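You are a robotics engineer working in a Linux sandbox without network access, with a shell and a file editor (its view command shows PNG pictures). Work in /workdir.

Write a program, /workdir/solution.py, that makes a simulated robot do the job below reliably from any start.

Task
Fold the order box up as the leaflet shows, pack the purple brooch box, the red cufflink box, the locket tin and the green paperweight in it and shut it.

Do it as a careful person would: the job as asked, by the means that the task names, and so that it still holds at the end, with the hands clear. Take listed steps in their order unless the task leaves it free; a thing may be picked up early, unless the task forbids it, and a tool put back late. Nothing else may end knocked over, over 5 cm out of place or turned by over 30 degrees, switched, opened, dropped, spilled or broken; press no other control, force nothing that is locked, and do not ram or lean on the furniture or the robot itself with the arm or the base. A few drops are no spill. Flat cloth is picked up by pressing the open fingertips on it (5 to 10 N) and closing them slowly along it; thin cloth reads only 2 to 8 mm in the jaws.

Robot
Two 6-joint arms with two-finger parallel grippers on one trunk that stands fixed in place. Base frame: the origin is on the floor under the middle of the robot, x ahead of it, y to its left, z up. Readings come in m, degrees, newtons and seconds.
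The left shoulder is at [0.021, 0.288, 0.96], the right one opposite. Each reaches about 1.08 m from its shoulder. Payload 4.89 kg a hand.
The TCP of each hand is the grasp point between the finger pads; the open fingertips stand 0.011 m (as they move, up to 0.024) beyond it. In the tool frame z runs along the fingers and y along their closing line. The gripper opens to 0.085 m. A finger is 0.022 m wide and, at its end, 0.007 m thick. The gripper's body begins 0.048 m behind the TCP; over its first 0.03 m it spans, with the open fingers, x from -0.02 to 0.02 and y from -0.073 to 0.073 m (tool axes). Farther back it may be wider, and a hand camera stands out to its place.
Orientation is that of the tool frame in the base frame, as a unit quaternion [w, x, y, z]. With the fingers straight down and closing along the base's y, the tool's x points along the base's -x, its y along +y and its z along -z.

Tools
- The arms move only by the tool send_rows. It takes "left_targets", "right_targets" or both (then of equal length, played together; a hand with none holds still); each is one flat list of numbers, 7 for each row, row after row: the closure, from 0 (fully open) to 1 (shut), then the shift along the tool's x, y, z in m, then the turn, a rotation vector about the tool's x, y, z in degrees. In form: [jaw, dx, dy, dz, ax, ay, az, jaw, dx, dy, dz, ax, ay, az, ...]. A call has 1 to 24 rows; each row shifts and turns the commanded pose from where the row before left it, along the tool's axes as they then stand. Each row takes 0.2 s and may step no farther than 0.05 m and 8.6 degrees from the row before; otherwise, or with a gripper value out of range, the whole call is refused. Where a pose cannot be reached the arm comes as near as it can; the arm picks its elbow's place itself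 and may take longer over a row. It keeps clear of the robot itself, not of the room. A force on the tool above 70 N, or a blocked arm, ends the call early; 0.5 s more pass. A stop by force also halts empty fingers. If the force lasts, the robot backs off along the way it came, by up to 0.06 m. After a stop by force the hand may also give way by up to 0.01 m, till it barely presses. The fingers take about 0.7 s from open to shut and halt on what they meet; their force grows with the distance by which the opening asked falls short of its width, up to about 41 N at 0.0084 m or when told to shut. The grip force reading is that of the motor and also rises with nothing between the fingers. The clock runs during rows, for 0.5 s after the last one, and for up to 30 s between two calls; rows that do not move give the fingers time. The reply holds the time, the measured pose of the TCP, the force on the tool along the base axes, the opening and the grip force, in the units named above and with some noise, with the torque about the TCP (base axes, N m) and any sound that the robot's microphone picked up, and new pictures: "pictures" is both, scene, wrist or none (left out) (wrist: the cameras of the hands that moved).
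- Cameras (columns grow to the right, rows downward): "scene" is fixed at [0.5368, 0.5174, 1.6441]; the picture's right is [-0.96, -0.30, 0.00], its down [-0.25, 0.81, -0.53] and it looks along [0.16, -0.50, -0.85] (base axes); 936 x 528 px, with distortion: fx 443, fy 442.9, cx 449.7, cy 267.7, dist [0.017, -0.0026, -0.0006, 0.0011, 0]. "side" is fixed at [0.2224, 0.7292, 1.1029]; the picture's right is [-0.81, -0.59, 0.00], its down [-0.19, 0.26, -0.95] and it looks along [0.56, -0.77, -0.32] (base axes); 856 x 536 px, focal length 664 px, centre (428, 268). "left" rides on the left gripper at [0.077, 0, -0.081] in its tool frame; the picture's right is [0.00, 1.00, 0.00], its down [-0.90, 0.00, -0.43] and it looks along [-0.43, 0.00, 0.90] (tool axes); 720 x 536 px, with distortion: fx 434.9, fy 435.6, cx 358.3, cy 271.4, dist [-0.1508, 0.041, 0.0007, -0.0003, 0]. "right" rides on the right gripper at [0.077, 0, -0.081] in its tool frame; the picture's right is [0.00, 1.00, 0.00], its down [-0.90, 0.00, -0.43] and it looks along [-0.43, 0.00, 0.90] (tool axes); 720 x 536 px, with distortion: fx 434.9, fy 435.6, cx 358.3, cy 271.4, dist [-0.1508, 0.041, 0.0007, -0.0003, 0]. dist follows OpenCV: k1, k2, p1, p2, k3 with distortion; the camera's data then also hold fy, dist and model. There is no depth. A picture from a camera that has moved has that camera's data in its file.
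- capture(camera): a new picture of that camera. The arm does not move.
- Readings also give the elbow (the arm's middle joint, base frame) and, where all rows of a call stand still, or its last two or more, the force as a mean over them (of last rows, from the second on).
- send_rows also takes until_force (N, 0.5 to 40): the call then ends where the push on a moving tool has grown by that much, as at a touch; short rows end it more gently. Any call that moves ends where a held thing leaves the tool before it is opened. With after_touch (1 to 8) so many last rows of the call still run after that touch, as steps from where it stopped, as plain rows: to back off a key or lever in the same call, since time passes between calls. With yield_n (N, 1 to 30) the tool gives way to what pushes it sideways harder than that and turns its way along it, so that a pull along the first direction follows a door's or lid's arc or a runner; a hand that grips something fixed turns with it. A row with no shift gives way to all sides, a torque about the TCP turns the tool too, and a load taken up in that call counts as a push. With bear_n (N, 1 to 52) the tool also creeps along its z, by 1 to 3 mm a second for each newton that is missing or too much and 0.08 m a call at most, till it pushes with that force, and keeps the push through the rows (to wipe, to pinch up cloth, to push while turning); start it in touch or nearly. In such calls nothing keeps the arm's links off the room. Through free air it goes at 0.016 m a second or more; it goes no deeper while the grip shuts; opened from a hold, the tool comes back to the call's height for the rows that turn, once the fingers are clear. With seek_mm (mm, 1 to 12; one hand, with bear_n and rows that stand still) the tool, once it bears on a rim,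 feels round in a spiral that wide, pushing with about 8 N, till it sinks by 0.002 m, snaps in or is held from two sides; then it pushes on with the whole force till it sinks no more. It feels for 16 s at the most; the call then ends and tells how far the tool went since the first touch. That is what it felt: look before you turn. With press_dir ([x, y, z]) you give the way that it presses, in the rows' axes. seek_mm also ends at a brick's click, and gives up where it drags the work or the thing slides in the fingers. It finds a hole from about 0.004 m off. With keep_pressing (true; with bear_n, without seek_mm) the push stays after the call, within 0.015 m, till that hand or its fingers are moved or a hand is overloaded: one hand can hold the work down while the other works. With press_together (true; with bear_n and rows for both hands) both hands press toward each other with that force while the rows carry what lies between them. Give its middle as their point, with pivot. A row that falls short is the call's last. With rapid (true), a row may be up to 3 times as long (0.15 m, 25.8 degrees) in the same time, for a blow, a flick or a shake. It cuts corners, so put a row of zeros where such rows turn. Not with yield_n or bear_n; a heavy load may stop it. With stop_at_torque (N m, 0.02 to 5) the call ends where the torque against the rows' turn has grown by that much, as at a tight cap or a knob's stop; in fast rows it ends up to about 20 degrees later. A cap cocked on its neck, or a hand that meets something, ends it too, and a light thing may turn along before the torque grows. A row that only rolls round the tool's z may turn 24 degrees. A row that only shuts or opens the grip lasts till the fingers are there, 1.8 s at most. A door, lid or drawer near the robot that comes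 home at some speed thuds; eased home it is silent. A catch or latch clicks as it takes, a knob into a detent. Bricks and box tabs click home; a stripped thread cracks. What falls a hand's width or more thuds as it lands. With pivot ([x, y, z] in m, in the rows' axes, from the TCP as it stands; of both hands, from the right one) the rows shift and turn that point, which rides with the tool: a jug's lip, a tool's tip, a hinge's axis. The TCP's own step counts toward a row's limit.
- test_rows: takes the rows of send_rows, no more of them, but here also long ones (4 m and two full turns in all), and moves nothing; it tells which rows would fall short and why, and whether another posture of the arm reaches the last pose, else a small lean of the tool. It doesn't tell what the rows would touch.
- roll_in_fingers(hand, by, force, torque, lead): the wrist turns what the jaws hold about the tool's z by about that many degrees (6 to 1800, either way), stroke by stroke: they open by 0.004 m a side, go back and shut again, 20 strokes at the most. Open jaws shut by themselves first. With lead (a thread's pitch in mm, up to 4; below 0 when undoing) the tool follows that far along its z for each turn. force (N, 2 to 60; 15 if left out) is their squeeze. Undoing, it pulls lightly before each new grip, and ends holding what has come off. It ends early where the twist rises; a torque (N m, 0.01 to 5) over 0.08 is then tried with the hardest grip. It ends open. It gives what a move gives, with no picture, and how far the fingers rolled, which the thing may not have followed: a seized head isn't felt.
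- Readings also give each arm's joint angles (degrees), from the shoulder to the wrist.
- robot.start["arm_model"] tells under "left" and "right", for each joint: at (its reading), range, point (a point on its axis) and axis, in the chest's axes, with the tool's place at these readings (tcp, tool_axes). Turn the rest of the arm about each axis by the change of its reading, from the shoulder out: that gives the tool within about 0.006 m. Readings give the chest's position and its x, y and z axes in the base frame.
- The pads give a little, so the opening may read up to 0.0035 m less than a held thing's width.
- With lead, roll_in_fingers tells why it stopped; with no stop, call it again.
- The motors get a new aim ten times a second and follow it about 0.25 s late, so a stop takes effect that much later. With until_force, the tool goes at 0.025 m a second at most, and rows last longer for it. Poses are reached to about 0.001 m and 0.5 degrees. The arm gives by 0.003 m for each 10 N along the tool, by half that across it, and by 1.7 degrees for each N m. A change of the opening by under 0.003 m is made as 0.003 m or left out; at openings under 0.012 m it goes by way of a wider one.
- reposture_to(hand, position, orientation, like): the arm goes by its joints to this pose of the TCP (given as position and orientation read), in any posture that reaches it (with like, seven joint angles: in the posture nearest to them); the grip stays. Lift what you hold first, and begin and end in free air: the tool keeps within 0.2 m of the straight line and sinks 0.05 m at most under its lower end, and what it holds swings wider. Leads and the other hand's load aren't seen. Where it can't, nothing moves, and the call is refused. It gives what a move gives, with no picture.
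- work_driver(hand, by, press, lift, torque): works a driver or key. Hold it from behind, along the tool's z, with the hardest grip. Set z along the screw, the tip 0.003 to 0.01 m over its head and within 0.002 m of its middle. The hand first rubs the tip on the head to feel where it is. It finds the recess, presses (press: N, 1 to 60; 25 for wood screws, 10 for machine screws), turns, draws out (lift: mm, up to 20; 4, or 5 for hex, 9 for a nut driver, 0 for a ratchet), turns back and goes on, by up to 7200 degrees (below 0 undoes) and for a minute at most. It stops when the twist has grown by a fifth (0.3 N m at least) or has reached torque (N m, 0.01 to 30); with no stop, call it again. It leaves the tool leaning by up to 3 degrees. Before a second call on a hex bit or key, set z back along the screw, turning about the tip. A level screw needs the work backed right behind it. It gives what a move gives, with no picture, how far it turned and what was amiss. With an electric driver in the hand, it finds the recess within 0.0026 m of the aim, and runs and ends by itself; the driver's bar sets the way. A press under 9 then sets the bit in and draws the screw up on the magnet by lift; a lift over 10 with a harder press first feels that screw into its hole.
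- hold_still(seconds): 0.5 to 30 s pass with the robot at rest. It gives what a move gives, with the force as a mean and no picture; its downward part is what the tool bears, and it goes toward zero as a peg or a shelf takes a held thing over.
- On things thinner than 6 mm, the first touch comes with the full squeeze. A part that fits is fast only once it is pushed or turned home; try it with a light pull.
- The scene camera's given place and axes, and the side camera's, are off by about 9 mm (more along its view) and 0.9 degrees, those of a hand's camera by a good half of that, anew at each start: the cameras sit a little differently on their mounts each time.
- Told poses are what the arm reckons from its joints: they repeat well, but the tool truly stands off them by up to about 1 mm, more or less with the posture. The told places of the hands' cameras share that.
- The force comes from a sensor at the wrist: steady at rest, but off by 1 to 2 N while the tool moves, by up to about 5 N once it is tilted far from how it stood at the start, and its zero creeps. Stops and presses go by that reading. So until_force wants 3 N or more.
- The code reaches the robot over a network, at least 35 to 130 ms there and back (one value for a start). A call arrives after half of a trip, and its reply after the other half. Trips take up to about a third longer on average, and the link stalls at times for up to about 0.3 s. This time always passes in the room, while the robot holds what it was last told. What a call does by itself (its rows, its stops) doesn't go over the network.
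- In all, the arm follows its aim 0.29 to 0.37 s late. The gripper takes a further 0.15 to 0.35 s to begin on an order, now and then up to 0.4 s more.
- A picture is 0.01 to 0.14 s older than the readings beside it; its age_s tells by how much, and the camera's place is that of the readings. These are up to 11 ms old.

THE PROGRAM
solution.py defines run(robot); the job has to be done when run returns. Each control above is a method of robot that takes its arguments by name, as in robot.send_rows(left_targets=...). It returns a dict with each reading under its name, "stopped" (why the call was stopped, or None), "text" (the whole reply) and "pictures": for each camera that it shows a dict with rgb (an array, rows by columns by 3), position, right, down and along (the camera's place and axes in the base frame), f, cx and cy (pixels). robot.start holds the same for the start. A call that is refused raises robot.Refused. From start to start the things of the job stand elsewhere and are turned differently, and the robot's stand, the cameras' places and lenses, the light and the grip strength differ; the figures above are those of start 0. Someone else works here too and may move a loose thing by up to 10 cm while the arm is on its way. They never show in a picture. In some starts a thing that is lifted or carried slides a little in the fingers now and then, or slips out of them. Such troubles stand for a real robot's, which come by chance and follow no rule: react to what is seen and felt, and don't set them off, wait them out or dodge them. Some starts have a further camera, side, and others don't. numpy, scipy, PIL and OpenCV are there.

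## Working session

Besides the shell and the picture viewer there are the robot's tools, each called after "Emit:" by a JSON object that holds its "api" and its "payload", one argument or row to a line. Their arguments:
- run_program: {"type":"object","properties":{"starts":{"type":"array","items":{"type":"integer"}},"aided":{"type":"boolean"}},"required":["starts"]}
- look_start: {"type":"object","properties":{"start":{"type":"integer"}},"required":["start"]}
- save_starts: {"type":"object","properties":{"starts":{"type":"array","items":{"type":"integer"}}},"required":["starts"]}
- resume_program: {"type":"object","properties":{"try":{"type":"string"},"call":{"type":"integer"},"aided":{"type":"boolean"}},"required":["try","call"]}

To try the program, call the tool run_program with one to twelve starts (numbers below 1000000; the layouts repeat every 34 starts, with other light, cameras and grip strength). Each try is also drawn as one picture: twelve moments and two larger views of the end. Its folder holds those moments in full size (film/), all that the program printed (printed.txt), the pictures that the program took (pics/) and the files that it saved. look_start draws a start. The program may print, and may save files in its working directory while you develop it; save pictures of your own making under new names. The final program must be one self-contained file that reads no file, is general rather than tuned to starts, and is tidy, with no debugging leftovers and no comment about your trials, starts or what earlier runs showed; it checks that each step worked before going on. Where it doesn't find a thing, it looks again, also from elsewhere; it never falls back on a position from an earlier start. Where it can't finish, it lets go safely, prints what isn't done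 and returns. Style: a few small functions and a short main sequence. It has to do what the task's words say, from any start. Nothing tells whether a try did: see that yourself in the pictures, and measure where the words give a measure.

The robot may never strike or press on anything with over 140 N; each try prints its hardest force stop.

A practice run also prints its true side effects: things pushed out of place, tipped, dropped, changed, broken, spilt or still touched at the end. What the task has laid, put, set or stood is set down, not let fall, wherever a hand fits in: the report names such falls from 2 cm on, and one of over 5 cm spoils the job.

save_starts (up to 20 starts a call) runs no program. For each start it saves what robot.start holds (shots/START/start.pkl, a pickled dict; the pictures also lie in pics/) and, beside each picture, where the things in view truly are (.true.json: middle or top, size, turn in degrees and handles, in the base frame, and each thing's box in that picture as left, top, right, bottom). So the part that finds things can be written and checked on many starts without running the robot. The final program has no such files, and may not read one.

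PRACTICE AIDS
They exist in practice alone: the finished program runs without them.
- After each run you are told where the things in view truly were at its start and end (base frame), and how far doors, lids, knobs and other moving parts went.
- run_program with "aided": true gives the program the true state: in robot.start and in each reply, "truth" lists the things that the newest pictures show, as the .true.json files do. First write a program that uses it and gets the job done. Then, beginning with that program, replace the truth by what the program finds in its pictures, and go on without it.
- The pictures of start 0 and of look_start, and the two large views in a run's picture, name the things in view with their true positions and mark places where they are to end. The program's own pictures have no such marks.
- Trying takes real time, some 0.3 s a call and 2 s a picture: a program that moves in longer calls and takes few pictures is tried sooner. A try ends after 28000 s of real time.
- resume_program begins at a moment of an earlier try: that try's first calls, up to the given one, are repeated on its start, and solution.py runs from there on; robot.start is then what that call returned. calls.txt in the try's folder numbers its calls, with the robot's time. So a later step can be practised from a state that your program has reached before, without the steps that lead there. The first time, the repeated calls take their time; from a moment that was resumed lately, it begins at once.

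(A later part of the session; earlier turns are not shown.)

```bash
cd /workdir && cat src/e_look.py src/e_place.py src/y_main.py
```

```text
# ---------------------------------------------------------------- looking

def find(rig, hand, body, picture=None):
    """Finds a body roughly: in the picture at hand, else from one place over the table after the other."""
    rows = sorted(range(-400, 401, 200), key=lambda y: abs(y - body.y))
    for y, roll in [(y, roll) for roll in (0, 90) for y in rows[:3]] + [(None, None)]:
        if picture:
            found, score = searched(segmented(picture, body.colour), body, 500, body.turns)
            if score > 0.6:
                return found, picture
        if y is not None:
            rig.travel(**{hand: viewpoint(hand, BASE(790, y), BASE.tool(roll), 500)})
            picture = rig.picture(hand)
    raise Trouble(f"the {body.name} is not to be seen")


def calibrated(rig):
    """Finds the flat blank, and from it how the hands' cameras sit on their mounts. Also gives the pictures."""
    def views(values):
        mounts = {"left": values[3:9], "right": values[9:]}
        return [(remounted(picture, mounts[hand]), Box(*values[:3])) for hand, picture in taken]

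    box = Box(790, 200, 0)
    for _ in range(3):
        rig.travel(**PARK)
        box, _ = find(rig, "left", box)
        taken = []
        for hand, v, axes, distance in (("left", 60, (0,), 430), ("left", -70, (-90,), 300), ("left", 200, (90, 17, 90), 380),
                                        ("right", -70, (90 - box.yaw,), 360), ("right", -70, (-box.yaw,), 330)):
            if hand == "right":
                rig.travel(left=PARK["left"])
            rig.travel(**{hand: viewpoint(hand, box(0, v), box.tool(*axes), distance)})
            taken.append((hand, segmented(rig.picture(hand), box.colour)))
            if len(taken) == 1:
                box, _ = searched(taken[0][1], box, 200, box.turns)
        values = fitted(views, np.r_[box.x, box.y, box.yaw, np.zeros(12)], np.r_[30, 30, 10, ([5] * 3 + [0.6] * 3) * 2])
        if max(misfit(*view) for view in views(values)) < 0.012:
            rig.mount = {"left": values[3:9], "right": values[9:]}
            return Box(values[0], values[1], wrapped(values[2])), [picture for picture, _ in views(values)]
    raise Trouble("the views of the blank do not agree")


def table_edge(pictures, box):
    """The x at which the table's wood begins."""
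    xs, ys, votes = np.arange(box.x, 400, -4), box.y + np.arange(-300, 400, 8), 0
    for picture in pictures:
        beside = (grown(picture["mask"], 20) & picture["ground"]) > 0
        hue, saturation, value = (tone / np.median(tone[beside]) for tone in tones(picture))
        wood = (abs(hue - 1) < 0.3) & (saturation > 0.8) & (value > 0.35)
        votes += from_above(picture, np.where(picture["mask"], 0, 2.0 * wood - 1), xs, ys).sum(0)
    return xs[np.argmax(np.cumsum(votes))]


def tray_end(things):
    """The y up to which the tray reaches: its corners lie 71 mm beyond the things."""
    points = np.array([(thing.x, thing.y) for thing in things])
    outward = points - points.mean(0)
    return max(points[:, 1] + np.maximum(71 * outward[:, 1] / np.linalg.norm(outward, axis=1), 35))


def box_in(picture, box, doubtful):
    """The box fitted to a picture, with the angles of the doubtful creases."""
    def posed(values):
        return box.at(*values[:3]).folded(zip(doubtful, values[3:]))

    for name in doubtful:
        expected = box.folds.get(name, 0)
        guesses = [box.folded({name: angle}) for angle in (expected, *range(0, 121, 10))]
        box = min(guesses, key=lambda guess: misfit(picture, guess) + 4e-5 * abs(guess.folds[name] - expected))
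    values = np.array([box.x, box.y, box.yaw] + [box.folds[name] for name in doubtful], float)
    return posed(fitted(lambda values: [(picture, posed(values))], values, np.array([10, 10, 3] + [10] * len(doubtful))))


def lookout(box, v):
    return viewpoint("left", box(0, v), box.tool(90, 17, 90), 380)


def look(rig, box, v, *doubtful):
    """The box as the left camera sees it from above v."""
    for _ in range(3):
        rig.travel(left=lookout(box, v))
        picture = segmented(rig.picture("left"), box.colour)
        seen = box_in(picture, box, doubtful)
        if misfit(picture, seen) > 0.03:
            seen = box_in(picture, searched(picture, box, 150, range(-45, 46, 3))[0], doubtful)
        if misfit(picture, seen) <= 0.03:
            return seen
        rig.travel(right=PARK["right"])
        box, _ = find(rig, "left", box)
    raise Trouble("the box does not look as it should")


# ---------------------------------------------------------------- sliding the box

def holding(box, u, v):
    """The right hand over a place at which it is to pin the card, leaning out of the left hand's way."""
    twist = 15 * (v > 100)
    return box.way(u, v, 75, box.tool(90 - twist, 25, -90 - twist), 50)


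def near_wall(box, z, gap, step=45):
    return box.way(-94.5, 20, z, box.tool(90), gap, step)


def front_wall(box, z, gap, step=45):
    return box.way(0, -83.4, z, box.tool(0), gap, step)


def suits(box, spare):
    """Whether the hands reach all that the next folds need, with the box on the table and clear of the tray."""
    if "front" in box.folds:
        length, needs = 96, [("left", box.way(151, 192, 90, box.tool(0))), ("right", holding(box, 15, 170))]
    elif "near side" in box.folds:
        length, needs = 208, [("left", box.way(133, -103, 85, box.tool(0, 14, 45))), ("right", holding(box, 0, -35)),
                              ("left", box.way(164, 10, 90, box.tool(0))), ("right", box.way(0, -57, 64, box.tool(90)))]
    else:
        return in_reach("right", holding(box, 0, -35), spare) and (not spare or box.y > box.tray_end + 222)
    return (box.y > box.tray_end + length + spare and 40 < box.x - box.table_edge < 135 and abs(box.yaw) < 8
            and all(in_reach(hand, way, spare / 2) for hand, way in needs))


def between(box, goal):
    places = np.linspace((box.x, box.y, box.yaw), (goal.x, goal.y, goal.yaw), int(box.off(goal) / 12) + 2)
    return [box.at(*place) for place in places]


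def drag(rig, box, goal):
    """Draws the flat blank along under the left fingertips. It follows most of the way."""
    def on_floor(box, z, step=45):
        return box.way(0, 40, z, box.tool(0), 85, step)

    rig.travel(left=on_floor(box, 60), right=PARK["right"])
    rig.go("left", on_floor(box, 10), on_floor(box, -9, 4), *(on_floor(place, -9) for place in between(box, goal)),
           on_floor(goal, 10, 6), on_floor(goal, 60))
    return goal.at(*(0.3 * box(0, 0) + 0.7 * goal(0, 0))[:2], goal.yaw)


def slide(rig, box, goal):
    """Pinches a standing wall and slides the box along by it."""
    hand, wall = ("right", front_wall) if "front" in box.folds else ("left", near_wall)
    rig.travel(**{**PARK, hand: wall(box, 75, 40)})
    rig.go(hand, wall(box, 18, 40), *[wall(box, 18, 0)] * 4)
    if rig.gap(hand) > 1:
        rig.go(hand, *(wall(place, 18, 0) for place in between(box, goal)))
        box = goal
    rig.go(hand, *[wall(box, 18, 36)] * 4, wall(box, 75, 36))
    rig.travel(right=box.way(0, -200, 100, box.tool(45)))
    return box


def placed(rig, box):
    """The box, brought to a place that suits the next folds unless it lies in one."""
    for _ in range(6):
        if suits(box, 0):
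            return box
        yaw, move, spare = (0, slide, 10) if "near side" in box.folds else (box.yaw, drag, 20)
        places = (box.at(box.table_edge + inset, y, yaw) for inset in range(110, 40, -10) for y in range(30, 400, 5))
        box = look(rig, move(rig, box, first((p for p in places if suits(p, spare)), "no place is in reach")), 40)
    raise Trouble("the box does not follow the hand")


# ---------------------------------------------------------------- the job

def survey(rig):
    """The blank and the things as they lie."""
    box, pictures = calibrated(rig)
    things, picture = [], None
    for thing in THINGS:
        thing, picture = find(rig, "right", thing, picture)
        things.append(thing)
    return replace(box, table_edge=table_edge(pictures, box), tray_end=tray_end(things)), things


def fold_body(rig, box):
    for name in ("near side", "far side", "far back ear", "near back ear", "far front ear", "near front ear"):
        box = fold(rig, box, name)
    box = roll_front(rig, square_sides(rig, box))
    return seat_front(rig, box)


def fold_lid(rig, box):
    for name in ("near wing", "far wing", "flap"):
        box = fold(rig, box, name)
    return raise_back(rig, box)
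```

```bash
cd /workdir && cat src/f_fold.py src/g_pack.py src/h_shut.py
```

```text
# ---------------------------------------------------------------- folding

def press(rig, hand, hover, brace, depth=25):
    """From a hover, pins the card to the table with the open fingertips, braced against a push to come."""
    touch = hover.point - UP * (hover.point[2] + hover.axes[2] @ (0, 0, finger_length(hover.gap)) - 3 - 11 * abs(hover.axes[2, 0]))
    rig.go(hand, hover, hover._replace(point=touch + UP * 6), hover._replace(point=touch),
           hover._replace(point=touch + 4.5 * brace - (2, 0, depth), step=6))
    if rig.force(hand)[2] < 15:
        raise Trouble("the hand does not bear on the card")


def pinned(rig, box, u, v, brace):
    """Pins the card at u, v with the right hand, and gives the box as it then lies."""
    for _ in range(4):
        box = placed(rig, box)
        rig.travel(left=lookout(box, max(v, -110) + 70), right=holding(box, u, v))
        aimed, box = box, look(rig, box, max(v, -110) + 70)
        if box.off(aimed) < 15:
            press(rig, "right", holding(box, u, v), box.axes @ (*brace, 0))
            aimed, box = box, look(rig, box, max(v, -110) + 70)
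            if box.off(aimed) < 10:
                return box
    raise Trouble("the box does not stay in its place")


def flank(box, crease, out, axes):
    """Poses of the shut fingers by how far out from a crease their flank is, and how high over it their tips are."""
    return lambda w, z, step=45: box.way(*(np.add(crease, np.multiply(out, w + 11))), z + 1.5, axes, 0, step)


def edge_grip(rig, hand, box, crease, out, length, axes, force):
    """Pushes the fingers' flank on a flat panel's edge, which friction then lets them lift.

    Gives the flank's poses from the crease as felt, and the arc that lifts the edge."""
    at, outward = flank(box, crease, out, axes), box.axes @ (*out, 0)
    rig.go(hand, rig.raised(hand), at(length + 9, 90), at(length + 9, 8), *[at(length + 9, -1.5, 5)] * 4)
    idle, squeeze, sink = rig.force(hand), force / 3, 4.5 + max(0, 0.1 * force * outward[0])
    for _ in range(4):
        rig.go(hand, *[at(length - squeeze, -sink, 4)] * 3)
        push = (rig.force(hand) - idle) @ outward
        if push > 0.85 * force:
            break
        squeeze += np.clip((force - push) / 2, 2, 5)
    felt = np.clip((rig.tip(hand) - box(*crease)) @ outward - 10.2 - length, -4, 4)
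    at = flank(box, np.add(crease, np.multiply(out, felt)), out, axes)
    arc = ((8, 1), (16, 1), (24, 1), (32, 0.9), (42, 0.6))
    return at, [at(*(length * heading(angle) - (share * (squeeze + felt), sink)), 3) for angle, share in arc]


def bend_up(rig, box, name, top, seconds=8):
    """Lifts a side, a wing or the flap from the table and bends it over to the angle top."""
    out = PANELS[name][2]
    length, radius, along = (49.5, 38, 10) if "side" in name else (41, 32, 192 * ("wing" in name))
    crease, axes = np.add(PANELS[name][1], (0, along)), box.tool(-90 * out[1])
    if box.folds.get(name, 0) < 35:
        at, arc = edge_grip(rig, "left", box, crease, out, length, axes, 0.48 * length + 1)
    else:
        at = flank(box, crease, out, axes)
        w, z = length * heading(min(box.folds[name], 90)) + (10, -12)
        arc = [rig.raised("left"), at(w, 90), at(w, z, 20), at(w / 2, z, 6)]

    def on_face(angle, step):
        way = at(*(radius * heading(angle) + 1.5 * heading(angle - 90)), step)
        return way._replace(point=way.point + box.axes[:, 1] * 40 * ("wing" in name) * np.clip(angle / 45 - 2, 0, 1))

    over = np.linspace(90, top, int((top - 90) / 12) + 2)
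    rig.go("left", *arc, on_face(70, 6), *(on_face(angle, 6) for angle in (90, 90, 90, *over, top, top)))
    rig.wait(seconds)
    clear = 8 if top > 120 else 35
    rig.go("left", *(on_face(angle, 15) for angle in np.linspace(top, 90, 4)), at(clear, length + 15, 20), at(clear, 90))


def bend_in(rig, box, name, top, seconds):
    """Sweeps an ear of a standing side round to the angle top, the hand rolling along."""
    su, sv = ENDS[name.split()[0]], PANELS[name][2][1]

    def on_face(angle, z=None, off=0, step=45):
        u, v = (95.5, 83.2) + 40 * heading(angle + 90) + (12.5 + off) * heading(angle)
        axes = box.tool(su * sv * np.clip(angle, 0, 140), 14, sv * (90 + su * (angle - 90)))
        return box.way(su * u, sv * v, z or np.interp(angle, (60, 115), (10, 22)), axes, 0, step)

    start = min(box.folds.get(name, 0), 60) - 45
    rig.go("left", rig.raised("left"), on_face(start, 85), on_face(start))
    rig.go("left", *(on_face(angle) for angle in (*np.linspace(start, top, int(top - start) // 8 + 1), top, top)))
    rig.wait(seconds)
    rig.go("left", on_face(top, 22, 8), on_face(top, 90, 15, 20))


Fold = namedtuple("Fold", "bend hold top seconds rest least")
FOLDS = {
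    "near side": Fold(bend_up, (0, -35), 162, 8, 91, 87),
    "far side": Fold(bend_up, (-10, -35), 164, 8, 91, 87),
    "far back ear": Fold(bend_in, (-10, -35), 166, 2, 92, 70),
    "near back ear": Fold(bend_in, (-10, -35), 166, 2, 92, 70),
    "far front ear": Fold(bend_in, (-35, -168), 162, 1, 92, 70),
    "near front ear": Fold(bend_in, (45, -168), 162, 1, 92, 70),
    "near wing": Fold(bend_up, (15, 165), 168, 8, 96, 90),
    "far wing": Fold(bend_up, (-15, 165), 168, 8, 96, 90),
    "flap": Fold(bend_up, (0, 175), 100, 0.5, 50, 38),
}


def fold(rig, box, name):
    """Creases one panel, bending it well past the angle that it is to spring back to."""
    bend, (u, v), top, seconds, rest, least = FOLDS[name]
    for _ in range(4):
        box = pinned(rig, box, u, v, PANELS[name][2] if bend is bend_up else (0, 0))
        bend(rig, box, name, top, seconds)
        box = look(rig, box.folded({name: rest}), max(v, -110) + 70, *{PANELS[name][0], name} - {"floor", "lid"})
        if box.folds[name] >= least:
            return box
        top += 5 * (box.folds[name] > least - 15)
    raise Trouble(f"the {name} does not stay folded")


def square_sides(rig, box):
    """Nudges the sides upright, so that the front ears lie where the front wall takes them in."""
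    for s in ENDS.values():
        at = flank(box, (94.5 * s, 0), (s, 0), box.tool(0))
        rig.go("left", rig.raised("left"), at(22, 90), at(22, 23.5), at(6.5, 23.5, 8), *[at(0, 23.5, 3)] * 6, at(17, 23.5, 8), at(17, 90))
    return look(rig, box, -40, "near side", "far side")


def rolling(box, v, z, lean, gap, step=7):
    """Poses of the right hand by where its rear finger's pad ends."""
    return box.way(0, v, z, box.tool(0, lean), gap, step, (0, -gap / 2))


def roll_front(rig, box):
    """Raises the front wall and rolls it over the ears till its tabs are in the floor. The right hand keeps hold of it."""
    press(rig, "left", box.way(0, 40, 100, box.tool(-90, 20, 90), 50), -0.5 * box.axes[:, 1], 20)
    at, arc = edge_grip(rig, "right", box, (0, -86.6), (0, -1), 104, box.tool(90), 14)
    up = [at(*(104 * heading(angle) - (short, 12)), 9) for angle, short in ((35, 4), (50, 0), (65, 0), (80, 0))]
    over = [at(w, z, 6) for w, z in ((0, 88), (-15, 85), (-28, 76), (-37, 64), (-41, 53), (-43, 46), (-43, 39), (-42, 32))]
    rig.go("right", *arc[:3], *up, *(way for way in over for _ in range(3)))
    rig.go("right", at(-42, 55, 15), at(-25, 80, 15), at(10, 90, 15), at(70, 90, 20), at(90, 110))
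    down = ((-140, 50, 25, 42), (-110, 48, 25, 42), (-95, 44, 25, 42), (-88.5, 35, 25, 42), (-88.5, 34, 12, 42),
            (-88.5, 33, 0, 42), (-88.5, 27, 0, 36), (-88.5, 20, 0, 32), (-88.5, 14, 0, 32), (-88.5, 9, 0, 32),
            (-88.5, 4, 0, 32), (-88.5, 4, 0, 26), (-89, 4, 0, 20), (-89, 5, 0, 14), (-89, 6, 0, 8))
    rig.go("right", rolling(box, -215, 90, 25, 42, 45), rolling(box, -210, 50, 25, 42, 45),
           *(rolling(box, *pose) for pose in down for _ in range(4)))
    rig.go("right", *[rolling(box, -89, 6, 0, 8)._replace(gap=0)] * 4)
    if not 6 < rig.gap("right") < 12:
        raise Trouble("the front wall does not close over the ears")
    return box.folded({"front": 90, "rim": 90, "inner": 90})


def seat_front(rig, box):
    """Lets the rolled wall go and presses it home from above."""
    rig.go("right", *[front_wall(box, 7, 24)] * 4, front_wall(box, 70, 24), *[front_wall(box, 70, 0)] * 4,
           front_wall(box, 54, 0), *[front_wall(box, 42, 0, 3)] * 4)
    height = rig.tip("right")[2]
    rig.travel(left=lookout(box, 30), right=box.way(0, -200, 110, box.tool(0)))
    if not 47 < height < 55:
        raise Trouble("the front wall is not locked")
    return look(rig, box, 30, "near side", "far side")


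def from_behind(box, v, z, lean, step=12):
    """Poses of the left hand, leaning back, by where the front corner of its shut fingers is."""
    return box.way(0, v, z, box.tool(-90, lean, 90), 0, step, (-11, 0))


def under_lid(box, radius, angle, lean, step=12):
    return from_behind(box, *((86.6, 1.5) + radius * heading(angle)), lean, step)


def raise_back(rig, box):
    """Creases the back wall upright, while the right hand holds the box by its front wall."""
    rig.travel(left=under_lid(box, 290, 25, 32, 45), right=front_wall(box, 80, 30))
    rig.go("right", front_wall(box, 22, 30), *[front_wall(box, 22, 0)] * 4)
    up = ((260, 5, 32), (200, 5, 32), (198, 20, 40), (195, 35, 45), (190, 50, 45), (180, 65, 45), (150, 75, 42),
          (110, 80, 38), (75, 85, 32), (65, 90, 30), (65, 94, 30))
    rig.go("left", *(under_lid(box, *pose) for pose in up for _ in range(2)))
    rig.wait(8)
    rig.go("left", under_lid(box, 65, 70, 50), under_lid(box, 130, 50, 55), under_lid(box, 260, 30, 45, 25),
           from_behind(box, 340, 230, 20, 45))
    rig.go("right", *[front_wall(box, 22, 30)] * 4, front_wall(box, 80, 30))
    box = look(rig, box.folded({"back": 41}), 170, "back", "lid")
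    if box.folds["back"] < 30:
        raise Trouble("the back wall does not stay up")
    return box


# ---------------------------------------------------------------- packing

def thing_in(picture, thing, within):
    """The thing fitted to a picture, or None where it isn't within that distance of where it was."""
    picture = segmented(picture, thing.colour)
    thing, score = searched(picture, thing, within, thing.turns)
    values = fitted(lambda values: [(picture, thing.at(*values))], np.array([thing.x, thing.y, thing.yaw]), np.array([5, 5, 10]))
    return thing.at(*values) if score > 0.6 else None


def close_look(rig, thing):
    """The thing as the right camera sees it from straight above, where its height doesn't shift it."""
    for _ in range(4):
        rig.travel(right=viewpoint("right", thing(0, 0, thing.top), BASE.tool(70, 10, 160 - 360), 215))
        seen = thing_in(rig.picture("right"), thing, 130)
        if seen and np.hypot(seen.x - thing.x, seen.y - thing.y) < 15:
            return seen
        thing = seen or find(rig, "right", thing)[0]
    raise Trouble(f"the {thing.name} does not stay in its place")


def room(point, box, others):
    """How far a point is from the box's walls and from the other things."""
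    beyond = abs(box.local(point)[:2]) - (94.5, 83)
    walls = np.linalg.norm(np.maximum(beyond, 0)) - min(beyond.max(), 0) - 5
    return min([walls] + [np.hypot(point[0] - other.x, point[1] - other.y) - 28 for other in others])


def grip_on(thing, box, others):
    """The roll and lean that take the thing with room for the fingers, and bring it to its place in reach."""
    def cost(grip):
        roll, lean = grip
        width, across = thing.width(roll + 90), np.append(heading(roll + 90), 0)
        tightest = min(room(thing(0, 0) + s * across * (width / 2 + 10), box, others) for s in (-1, 1))
        return lean + width + abs(roll - 70) / 10 + 5 * max(0, 12 - tightest)

    def reaches(roll, lean):
        return (in_reach("right", BASE.way(thing.x, thing.y, 80, BASE.tool(roll, lean, roll + 180), 60))
                and in_reach("right", box.way(*thing.place, 80, box.tool(90, lean), 60)))

    rolls = [wrapped(thing.yaw + roll - 45) + 45 for roll in range(0, 360, 90 if len(thing.turns) > 1 else 15)]
    grips = [(roll, lean) for roll in rolls if abs(roll - 45) <= 95 for lean in range(0, 25, 6) if reaches(roll, lean)]
    return first(sorted(grips, key=cost), f"the {thing.name} is out of reach")


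def pick(rig, thing, roll, lean):
    """Feels for what the thing stands on and grips it 6 mm over that. Tells whether it is held."""
    axes, width = BASE.tool(roll, lean, roll + 180), thing.width(roll + 90)
    low = 11 * np.sin(np.radians(lean))

    def at(z, gap, step=45):
        return BASE.way(thing.x, thing.y, z + low, axes, width, step)._replace(gap=gap)

    rig.go("right", at(76, width + 18), at(50, width + 18))
    rig.go("right", at(-8, width + 18, 5), until_force=4)
    foot = min((12, 3, 0), key=lambda level: abs(level - rig.tip("right")[2] + low))
    if rig.tip("right")[2] - low < 17:
        rig.go("right", *[at(foot + 6, width + 18, 5)] * 2, *[at(foot + 6, width - 10)] * 5)
        if abs(rig.gap("right") - width) < 6:
            rig.go("right", at(foot + 16, width - 10, 10), at(70, width - 10, 25))
            return rig.gap("right") > width - 6
    rig.go("right", *[rig.aim["right"]._replace(gap=width + 18)] * 4, at(76, width + 18))
    return False


def put(rig, box, thing, lean):
    """Carries the held thing over the walls and sets it down at its place. Gives the box as last seen."""
    width, gap, low = rig.gap("right") + 1, rig.aim["right"].gap, 11 * np.sin(np.radians(lean))

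    def at(z, gap, step):
        return box.way(*thing.place, z + low, box.tool(90, lean), width, step)._replace(gap=gap)

    rig.go("right", at(70, gap, 30))
    box = look(rig, box, 190)
    if rig.gap("right") > width - 6:
        rig.go("right", at(70, gap, 30))
        rig.go("right", at(9, gap, 5), until_force=6)
        rig.go("right", *[rig.aim["right"]._replace(gap=width + 7)] * 4, at(35, width + 7, 10), at(76, width + 7, 45))
    return box


def pack(rig, box, things, index):
    """Puts one thing in its place in the box, and takes it again wherever it is seen to lie otherwise."""
    thing, others = things[index], things[:index] + things[index + 1:]
    for _ in range(5):
        thing = close_look(rig, thing)
        roll, lean = grip_on(thing, box, others)
        if pick(rig, thing, roll, lean):
            box = put(rig, box, thing, lean)
            rig.travel(right=box.way(0, -200, 100, box.tool(90, lean), 85))
            placed = thing_in(rig.picture("left"), thing.at(*box(*thing.place)[:2], box.yaw, foot=3), 80)
            thing = placed or thing
            if placed and np.linalg.norm(box.local(placed(0, 0))[:2] - thing.place) < 7:
                things[index] = placed
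                return box
    raise Trouble(f"the {thing.name} does not get into the box")


# ---------------------------------------------------------------- shutting

def on_lid(radius, angle, out=1.5):
    """v, z of a point on the lid's outer face, with the back wall upright and the lid open by this angle."""
    return (86.6, 50.5) + radius * heading(180 - angle) + out * heading(90 - angle)


def clamping(box, angle, lean, gap, step=8, radius=78):
    """Poses of the left hand with one finger on the lid; the other, opened, backs the back wall."""
    radius, spot = (radius - 7, gap / 2) if angle < lean else (radius, gap / 2 + 7)
    return box.way(0, *on_lid(radius, angle), box.tool(0, lean, 90), gap, step, (0, -spot))


def from_front(box, v, z, lean=15, step=45):
    """Poses of the open right hand, leaning forward, by where the rear corners of its fingertips are."""
    return box.way(0, v, z, box.tool(90, lean), 60, step, (-11, 0))


def on_flap(bend, angle):
    return on_lid(163.1, angle, 0) + 29 * heading(180 - angle + bend) + 1.5 * heading(90 - angle + bend)


def lower_lid(rig, box):
    """Brings the lid over to just above the front wall, which the right hand keeps from sliding away."""
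    start = box.folds["back"] - 15
    rig.travel(left=from_behind(box, 370, 230, 20, 45), right=from_front(box, -110, 110, 37))
    rig.move(left=[under_lid(box, 280, start, 42, 45)], right=[from_front(box, -100, 32, 37), from_front(box, -88.5, 32, 37, 4)])
    rig.go("left", under_lid(box, 200, start + 2, 42, 20),
           *(under_lid(box, *pose) for pose in ((195, 38, 45), (190, 50, 45), (180, 65, 45), (160, 78, 42))),
           *(from_behind(box, *on_lid(radius, angle), lean, 10)
             for radius, angle, lean in ((100, 90, 38), (90, 75, 30), (80, 60, 26), (78, 50, 26)) for _ in range(3)))
    rig.go("left", *(clamping(box, 50, 26, gap) for gap in range(0, 86, 5)))
    rig.go("left", *(clamping(box, angle, 28, 85) for angle in (35, 35, 35, 25, 25, 25, 21)), *[clamping(box, 21, 28, 76)] * 4)


def tuck_flap(rig, box):
    """Bends the flap in and keeps it so while the lid goes down, till it is behind the front wall."""
    rig.go("right", from_front(box, -125, 40, 37, 12), from_front(box, -125, 110), from_front(box, *on_flap(50, 22.5) + (-4, 6), 15, 6),
           *(from_front(box, *on_flap(bend, 22), 15, 4) for bend in (55, 65, 80, 100) for _ in range(3)))
    rig.move(left=[clamping(box, angle, angle + 8, 75) for angle in (19, 17, 15, 13, 12, 12)],
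             right=[from_front(box, *on_flap(*pose)) for pose in ((102, 20), (103, 18), (104, 16), (104, 14), (104, 13), (104, 13))])
    rig.move(left=[clamping(box, angle, angle + 9, 74) for angle in (11, 9, 8, 7, 7, 7)],
             right=[from_front(box, v, 60) for v in (-75, -78, -82, -88, -95, -100)])
    rig.go("right", from_front(box, -120, 110))


def shut(rig, box):
    box = look(rig, box, 170, "back", "lid")
    lower_lid(rig, box)
    tuck_flap(rig, box)
    rig.go("left", *[clamping(box, 0, 12, 73.5, 3)] * 3)
    rig.go("right", from_front(box, -50, 90, 20), from_front(box, -50, 68, 20), *[from_front(box, -50, 59, 20, 3)] * 3)
    rig.wait(10)
    rig.go("right", from_front(box, -55, 90, 20), from_front(box, -150, 120, 20))
    rig.go("left", *[clamping(box, 0, 12, 85)] * 3, clamping(box, 40, 12, 85), clamping(box, 70, 12, 85, 15, 130))
    rig.travel(right=PARK["right"])
    return look(rig, box.folded({"back": 89, "lid": 91, "flap": 88, "near wing": 95, "far wing": 95}), 60, "back", "lid")
```

```bash
cd /workdir && cat dev/spy.py dev/r_body.py dev/mk dev/lg dev/mock.py dev/sheet.py dev/data.py; ls; ls runs 2>/dev/null | tail -3
```

```text
# ---- development only
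import sys, json, pickle, time, traceback
np.set_printoptions(suppress=True, linewidth=200)
def log(*a):
    with open('log.txt','a') as f: print(*a,file=f)
TRUE={'left side':'near side','right side':'far side','left front ear':'near front ear','right front ear':'far front ear','left back ear':'near back ear','right back ear':'far back ear','left lid wing':'near wing','right lid wing':'far wing','front wall':'front','wall top':'rim','inner wall':'inner','back wall':'back','lid':'lid','lid flap':'flap'}
short=lambda k:''.join(w[0] for w in k.split()) if ' ' in k else k[:3]
class Spy:
    """wraps the robot; logs truth"""
    def __init__(s,robot): s.r=robot; s.start=robot.start; s.Refused=robot.Refused; s.seen={}; s.n=0; s.fresh={}; s.box=BASE; s.calls=0
    def __getattr__(s,k): s.calls+=1; return getattr(s.r,k)
    def capture(s,camera):
        r=s.r.capture(camera=camera); s.n+=1; s.calls+=1
        s.fresh={TRUE.get(n,n):t for t in r.get('truth') or [] for n in [t['name'].replace('order box ','')]}; s.seen.update(s.fresh)
        if s.fresh: json.dump(list(s.fresh.values()),open('truth_%03d_%s.json'%(s.calls,camera),'w'))
        return r
    def pose(s):
        piv={'order box':(0,0),'near side':(-94.5,0),'far side':(94.5,0),'front':(0,-86.6),'back':(0,86.6)}
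        flat=lambda n:n in s.fresh and abs(s.fresh[n]['now'])<2
        if flat('back'):
            piv['lid']=(0,135.6)
            if flat('lid'): piv['flap']=(0,298.7)
        if flat('front'): piv['rim']=(0,-135.5)
        A=[];Y=[]
        for n,(u,v) in piv.items():
            if n in s.fresh:
                p=s.fresh[n].get('pivot',s.fresh[n]['centre']); A+=[[1,0,u,-v],[0,1,v,u]]; Y+=[p[0]*1e3,p[1]*1e3]
        if len(A)<4: return None
        x,y,c,n=np.linalg.lstsq(np.array(A,float),np.array(Y),rcond=None)[0]
        return Frame(x,y,np.degrees(np.arctan2(n,c)))
    def angles(s): return ' '.join('%s=%.1f'%(short(k),t['now']) for k,t in sorted(s.fresh.items()) if 'now' in t and abs(t['now'])>0.7)
def caller(depth=2):
    f=sys._getframe(depth)
    while f.f_code.co_name in('go','travel','move'): f=f.f_back
    return f
_move=Rig.move
def move(self,left=(),right=(),**kw):
    f=caller(); tag=f.f_code.co_name; W=f.f_locals.get('box') or self.robot.box; n=self.robot.calls
    try: return _move(self,left,right,**kw)
    finally:
        for h,w in zip(HANDS,(left,right)):
            if len(w) and self.robot.calls>n:
                p=self.pose(h); known=('clock','left_','right_','chest','left joints','right joints','stopped','stops so')
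                extra=' | '.join(l for l in self.reply['text'].split('\n') if not l.startswith(known))[:200]
                log('%6.1f #%d'%(self.reply['clock'],self.robot.calls),tag,h[0],'tip',W.local(self.tip(h)).round(1),'err',((p.point-w[-1].point)@W.axes).round(1),'a%.1f'%np.degrees(Rotation.from_matrix(p.axes.T@w[-1].axes).magnitude()),'F',(self.force(h)@W.axes).round(1),'g%.1f'%p.gap,(self.reply['stopped'] or '')[:110],extra)
Rig.move=move
_box_in=box_in
def box_in(picture,box,doubtful):
    b=_box_in(picture,box,doubtful); t=SPY.pose(); SPY.box=b
    log('  BOX #%d'%SPY.calls,caller(3).f_code.co_name,'%.1f %.1f %.1f'%(b.x,b.y,b.yaw),'mv %.1f'%b.off(box),'mis %.3f'%misfit(picture,b),' '.join('%s=%.1f'%(short(k),b.folds[k]) for k in doubtful),
        *(['| err',t.local(b(0,0))[:2].round(1),'%.1f'%(b.yaw-t.yaw),SPY.angles()] if t else []))
    return b
_thing_in=thing_in
def thing_in(picture,thing,within):
    g=_thing_in(picture,thing,within); t=SPY.fresh.get(thing.name)
    log('  THING #%d'%SPY.calls,caller(2).f_code.co_name,thing.colour,g and '%.1f %.1f %.1f'%(g.x,g.y,g.yaw),*(['| true',np.multiply(t['centre'],1000)-TABLE,t['yaw'],t['tilt']] if t else []))
    return g
def snap(rig,tag='',cam='scene'):
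    rig.robot.capture(camera=cam); log('  SNAP #%d'%SPY.calls,tag,SPY.angles())
def save(tag,rig,**state):
    log('STATE',tag,'call',SPY.calls)
    state={k:([vars(t) for t in v] if isinstance(v,list) else vars(v)) for k,v in state.items()}
    pickle.dump(dict(state,mount=rig.mount,aim={h:tuple(w) for h,w in rig.aim.items()},calls=SPY.calls),open('state_%s.pkl'%tag,'wb'))
def begin(robot):
    global SPY
    SPY=Spy(robot); return Rig(SPY)
def run(robot):
    rig=begin(robot)
    box,things=survey(rig); t=SPY.pose()
    log('SURVEY',box,t,[(th.colour,round(th.x),round(th.y)) for th in things]); save('survey',rig,box=box,things=things)
    box=fold_body(rig,box); save('body',rig,box=box,things=things)
    box=fold_lid(rig,box); save('lid',rig,box=box,things=things)
    for i in range(4): box=pack(rig,box,things,i)
    save('packed',rig,box=box,things=things)
    box=shut(rig,box)
    log('SHUT',box,SPY.calls)
#!/bin/bash
# usage: mk runner.py  -> development solution.py
cd /workdir; cat src/[a-y]_*.py dev/spy.py dev/$1 > solution.py; python3 -m py_compile solution.py
#!/bin/bash
cd /workdir/runs; d=$(ls -d * | tail -1); echo $d; sed -E 's/ +/ /g; s/\[ /[/g; s/ \]/]/g' $d/log.txt | grep -E "${1:-.}" | cut -c1-${2:-170}; date
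"""kinematic dry run of the plan on all layouts: reach, joint range, hand-hand and hand-leaflet clearance"""
import sys; sys.path.insert(0,'/workdir/dev')
import kin, data, pickle, collections
from data import *
L=pickle.load(open('/workdir/dev/layouts.pkl','rb'))
EDGE={2:625,4:575,9:575,11:575,26:575,28:575,29:575}
def joints(hand,p,R):
    f=R[:,2]; w=p-242*f-SHOULDER[hand]; sg=np.sign(SHOULDER[hand][1])
    sw=np.arctan2(w[1],w[0])+np.arcsin(134/np.hypot(*w[:2]))*sg
    o=np.array([np.cos(sw),np.sin(sw),0]); side=np.cross(UP,o); a,b=o@f,f[2]
    n=(-b*o+a*UP)/np.hypot(a,b); c=w-100*n; d=np.hypot(c@o,c[2])
    q6=np.degrees(np.arctan2(R[:,1]@n,-R[:,0]@n))
    W=w+SHOULDER[hand]
    return d,q6,[W-100*n,W-100*n+sg*127*side,W-100*n+sg*127*side-120*c/np.linalg.norm(c)]
def spheres(hand,p,R,g):
    S=[(0,s*(g/2+3),12,10) for s in(-1,1)]+[(0,s*(g/2+12),-25,17) for s in(-1,1)]+[(0,0,-80,42),(0,0,-125,40),(0,0,-175,42),(0,0,-242,62),(77,0,-88,27)]
    S=np.array(S,float); P=S[:,:3]@R.T+p
    return np.vstack([P,joints(hand,p,R)[2]]),np.r_[S[:,3],60,60,50]
class Mock:
    def __init__(s,i):
        st=pickle.load(open(f'/workdir/shots/{i}/start.pkl','rb')); s.p={h:np.array(st[h+'_position'])*1000-TABLE for h in HANDS}
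        s.R={h:np.diag([-1.,1,-1]) for h in HANDS}; s.g={h:85. for h in HANDS}; s.t=0; s.notes={}; s.held=0; s.calls=0
    def tag(s):
        f=sys._getframe(2); names=[]
        while f: names.append(f.f_code.co_name); last=f; f=f.f_back
        return [n for n in names if n not in('go','move','travel','send_rows','reply','wait','tag')][0]
    def note(s,k,v,worst=min): s.notes[k]=worst(s.notes.get(k,v),v)
    def reply(s):
        r={'stopped':None,'text':'','clock':s.t}; tag=s.tag()
        for h in HANDS:
            r[h+'_position']=(s.p[h]+TABLE)/1000; r[h+'_orientation']=np.roll(Rotation.from_matrix(s.R[h]).as_quat(),1)
            g=s.g[h]
            if g==0 and tag in('slide','roll_front'): g=9 if h=='right' else 3
            if tag in('pick','put','look') and g<50 and h=='right': g+=9
            r[h+'_finger_gap']=g/1000; r[h+'_force']=[0,0,40]
            if tag=='seat_front': r[h+'_position']=r[h+'_position']+(0,0,0.009)
        return r
    def hold_still(s,seconds): s.t+=seconds; s.calls+=1; return s.reply()
    def send_rows(s,pictures,until_force=None,**rows):
        rows={k[:-8]:np.reshape(v,(-1,7)) for k,v in rows.items()}; tag=s.tag(); s.t+=0.6; s.calls+=1
        for k in range(len(next(iter(rows.values())))):
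            s.t+=0.2
            for h,r in rows.items():
                r=r[k]; assert 0<=r[0]<=1 and np.linalg.norm(r[1:4])<=0.05 and np.linalg.norm(r[4:])<=8.6,(tag,r)
                s.p[h]=s.p[h]+s.R[h]@r[1:4]*1000; s.R[h]=s.R[h]@turn(r[4:],1); s.g[h]=85*(1-r[0])
                d,q6,_=joints(h,s.p[h],s.R[h])
                if d>812: s.note(('reach',h,tag),round(d),max)
                if abs(q6)>165: s.note(('q6',h,tag),round(abs(q6)),max)
                P,r=spheres(h,s.p[h],s.R[h],s.g[h]); m=(P[:,0]+r-(s.edge+365+0.35*np.maximum(P[:,2],0)))[P[:,2]-r<275]
                if len(m) and m.max()>-5: s.note(('leaflet',h,tag),round(m.max()),max)
            (A,a),(B,b)=(spheres(h,s.p[h],s.R[h],s.g[h]) for h in HANDS)
            D=np.linalg.norm(A[:,None]-B,axis=2)-a[:,None]-b
            if D.min()<15: s.note(('hands',tag),(round(D.min()),*map(int,np.unravel_index(D.argmin(),D.shape))))
        return s.reply()
def one(i):
    l=L[i]; T=l['T']; m=Mock(i); m.edge=EDGE.get(i,575 if l['edge']<600 else 625); rig=Rig(m); true=Box(*l['pose'])
    real={th.name:th.at(*np.multiply(T[th.name]['centre'][:2],1000),T[th.name]['yaw']) for th in THINGS}
    D=data.__dict__; rig.picture=lambda h:{'x':1}
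    D.update(segmented=lambda p,c:p,box_in=lambda p,b,d:b,misfit=lambda *a:0,remounted=lambda p,e:p,table_edge=lambda *a:m.edge,fitted=lambda v,x,s:x,
      searched=lambda p,b,*a:(true if isinstance(b,Box) else real[b.name],1),thing_in=lambda p,t,w:t)
    places=[]; slide0=D.setdefault('slide0',D['between'])
    def slide(box,goal):
        c=np.mean([(t.x,t.y) for t in real.values()],0); tray=Frame(*c,real['locket tin'].yaw); worst=99
        for pl in np.linspace((box.x,box.y,box.yaw),(goal.x,goal.y,goal.yaw),20):
            P=np.vstack(box.at(*pl).parts(np.array([0,0,1e4]))); P=P[P[:,2]<14]
            worst=min(worst,(abs(tray.local(P)[:,:2]).max(1)-95).min())
        places.append((round(goal.x-m.edge),round(goal.y),'t%d'%worst)); return slide0(box,goal)
    D['between']=slide; grips=[]; grip0=D.setdefault('grip0',D['grip_on'])
    def grip(t,b,o): g=grip0(t,b,o); grips.append((round(g[0]),g[1],round(t.width(g[0]+90)))); return g
    D['grip_on']=grip
    try:
        box,things=survey(rig); box=fold_body(rig,box); box=fold_lid(rig,box)
        for k in range(4): box=pack(rig,box,things,k)
        shut(rig,box)
    except Trouble as e: print('  TROUBLE',e)
    print(i,'t%d'%m.t,m.calls,places,grips,{' '.join(k):v for k,v in m.notes.items() if k[0]!='hands' or 'v' in sys.argv or k[1] not in('tuck_flap','shut')})
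for i in [int(a) for a in sys.argv[1:] if a.isdigit()] or range(34): one(i)
import sys,glob,cv2,numpy as np
# usage: sheet.py rundir cam x0 y0 x1 y1 cols scale [ids]
d,cam=sys.argv[1:3]; x0,y0,x1,y1,cols=map(int,sys.argv[3:8]); sc=float(sys.argv[8])
if d=='last': d=sorted(glob.glob('/workdir/runs/*'))[-1]
fs=sorted(glob.glob(f'{d}/pics/*_{cam}.png'))
if len(sys.argv)>9:
    a=sys.argv[9]
    if ':' in a: fs=eval('fs[%s]'%a)
    else: fs=[f for f in fs if int(f.split('/')[-1].split('_')[0]) in list(map(int,a.split(',')))]
ims=[]
for f in fs:
    im=cv2.imread(f)[y0:y1,x0:x1]; im=cv2.resize(im,None,fx=sc,fy=sc,interpolation=cv2.INTER_CUBIC)
    im=(255*(im/255.)**0.7).astype(np.uint8)
    cv2.putText(im,f.split('/')[-1][:-4],(3,15),0,0.5,(0,255,255),1); ims.append(im)
while len(ims)%cols: ims.append(ims[0]*0)
cv2.imwrite('/tmp/s.png',np.vstack([np.hstack(ims[i:i+cols]) for i in range(0,len(ims),cols)]))
print(len(fs))
import glob,json,pickle,re,sys,os
src=''.join(open(f).read() for f in sorted(glob.glob('/workdir/src/[a-y]_*.py')))
exec(compile(src,'src','exec'))
np.set_printoptions(suppress=True, linewidth=200)
def load(path):
    path=path.replace('.png','')
    p=json.load(open(path+'.json')); p['rgb']=cv2.imread(path+'.png')[:,:,::-1].copy()
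    p['position']=np.array(p['position'])*1000-TABLE
    p['axes']=np.column_stack([p['right'],p['down'],p['along']]); p['camera']=path.split('_')[-1]; p['path']=path
    return p
def truth(d):
    seen={}
    for f in sorted(glob.glob(d+'/truth_*')+glob.glob(d+'/pics/*.true.json')):
        j=json.load(open(f)); j=j['things'] if isinstance(j,dict) else j
        seen.update({t['name'].replace('order box ',''):t for t in j})
    return seen
def pics(d,first=False): return [load(f) for f in sorted(glob.glob(d+'/pics/*.png')) if first or '/000_' not in f]
PIV={'order box':(0,0),'left side':(-94.5,0),'right side':(94.5,0),'front wall':(0,-86.6),'back wall':(0,86.6)}
FLAT={'lid':(0,135.6),'lid flap':(0,298.7),'wall top':(0,-135.5),'inner wall':(0,-142.3)}
def true_pose(seen,flat=True):
    A=[];Y=[]
    for n,(u,v) in {**PIV,**(FLAT if flat else {})}.items():
        if n in seen:
            p=seen[n].get('pivot',seen[n]['centre']); A+=[[1,0,u,-v],[0,1,v,u]]; Y+=[p[0]*1e3,p[1]*1e3]
    x,y,c,s=np.linalg.lstsq(np.array(A,float),np.array(Y),rcond=None)[0]
    return np.array([x,y,np.degrees(np.arctan2(s,c))])
SURVEY=sorted(glob.glob('/workdir/runs/032_*')); SHOTS=['/workdir/shots/%d'%i for i in range(34)]
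NAMES=['purple brooch box','red cufflink box','locket tin','green paperweight']
__pycache__
dev
pics
runs
shots
solution.py
src
start0
033_start65
033_start86
034_start65
```

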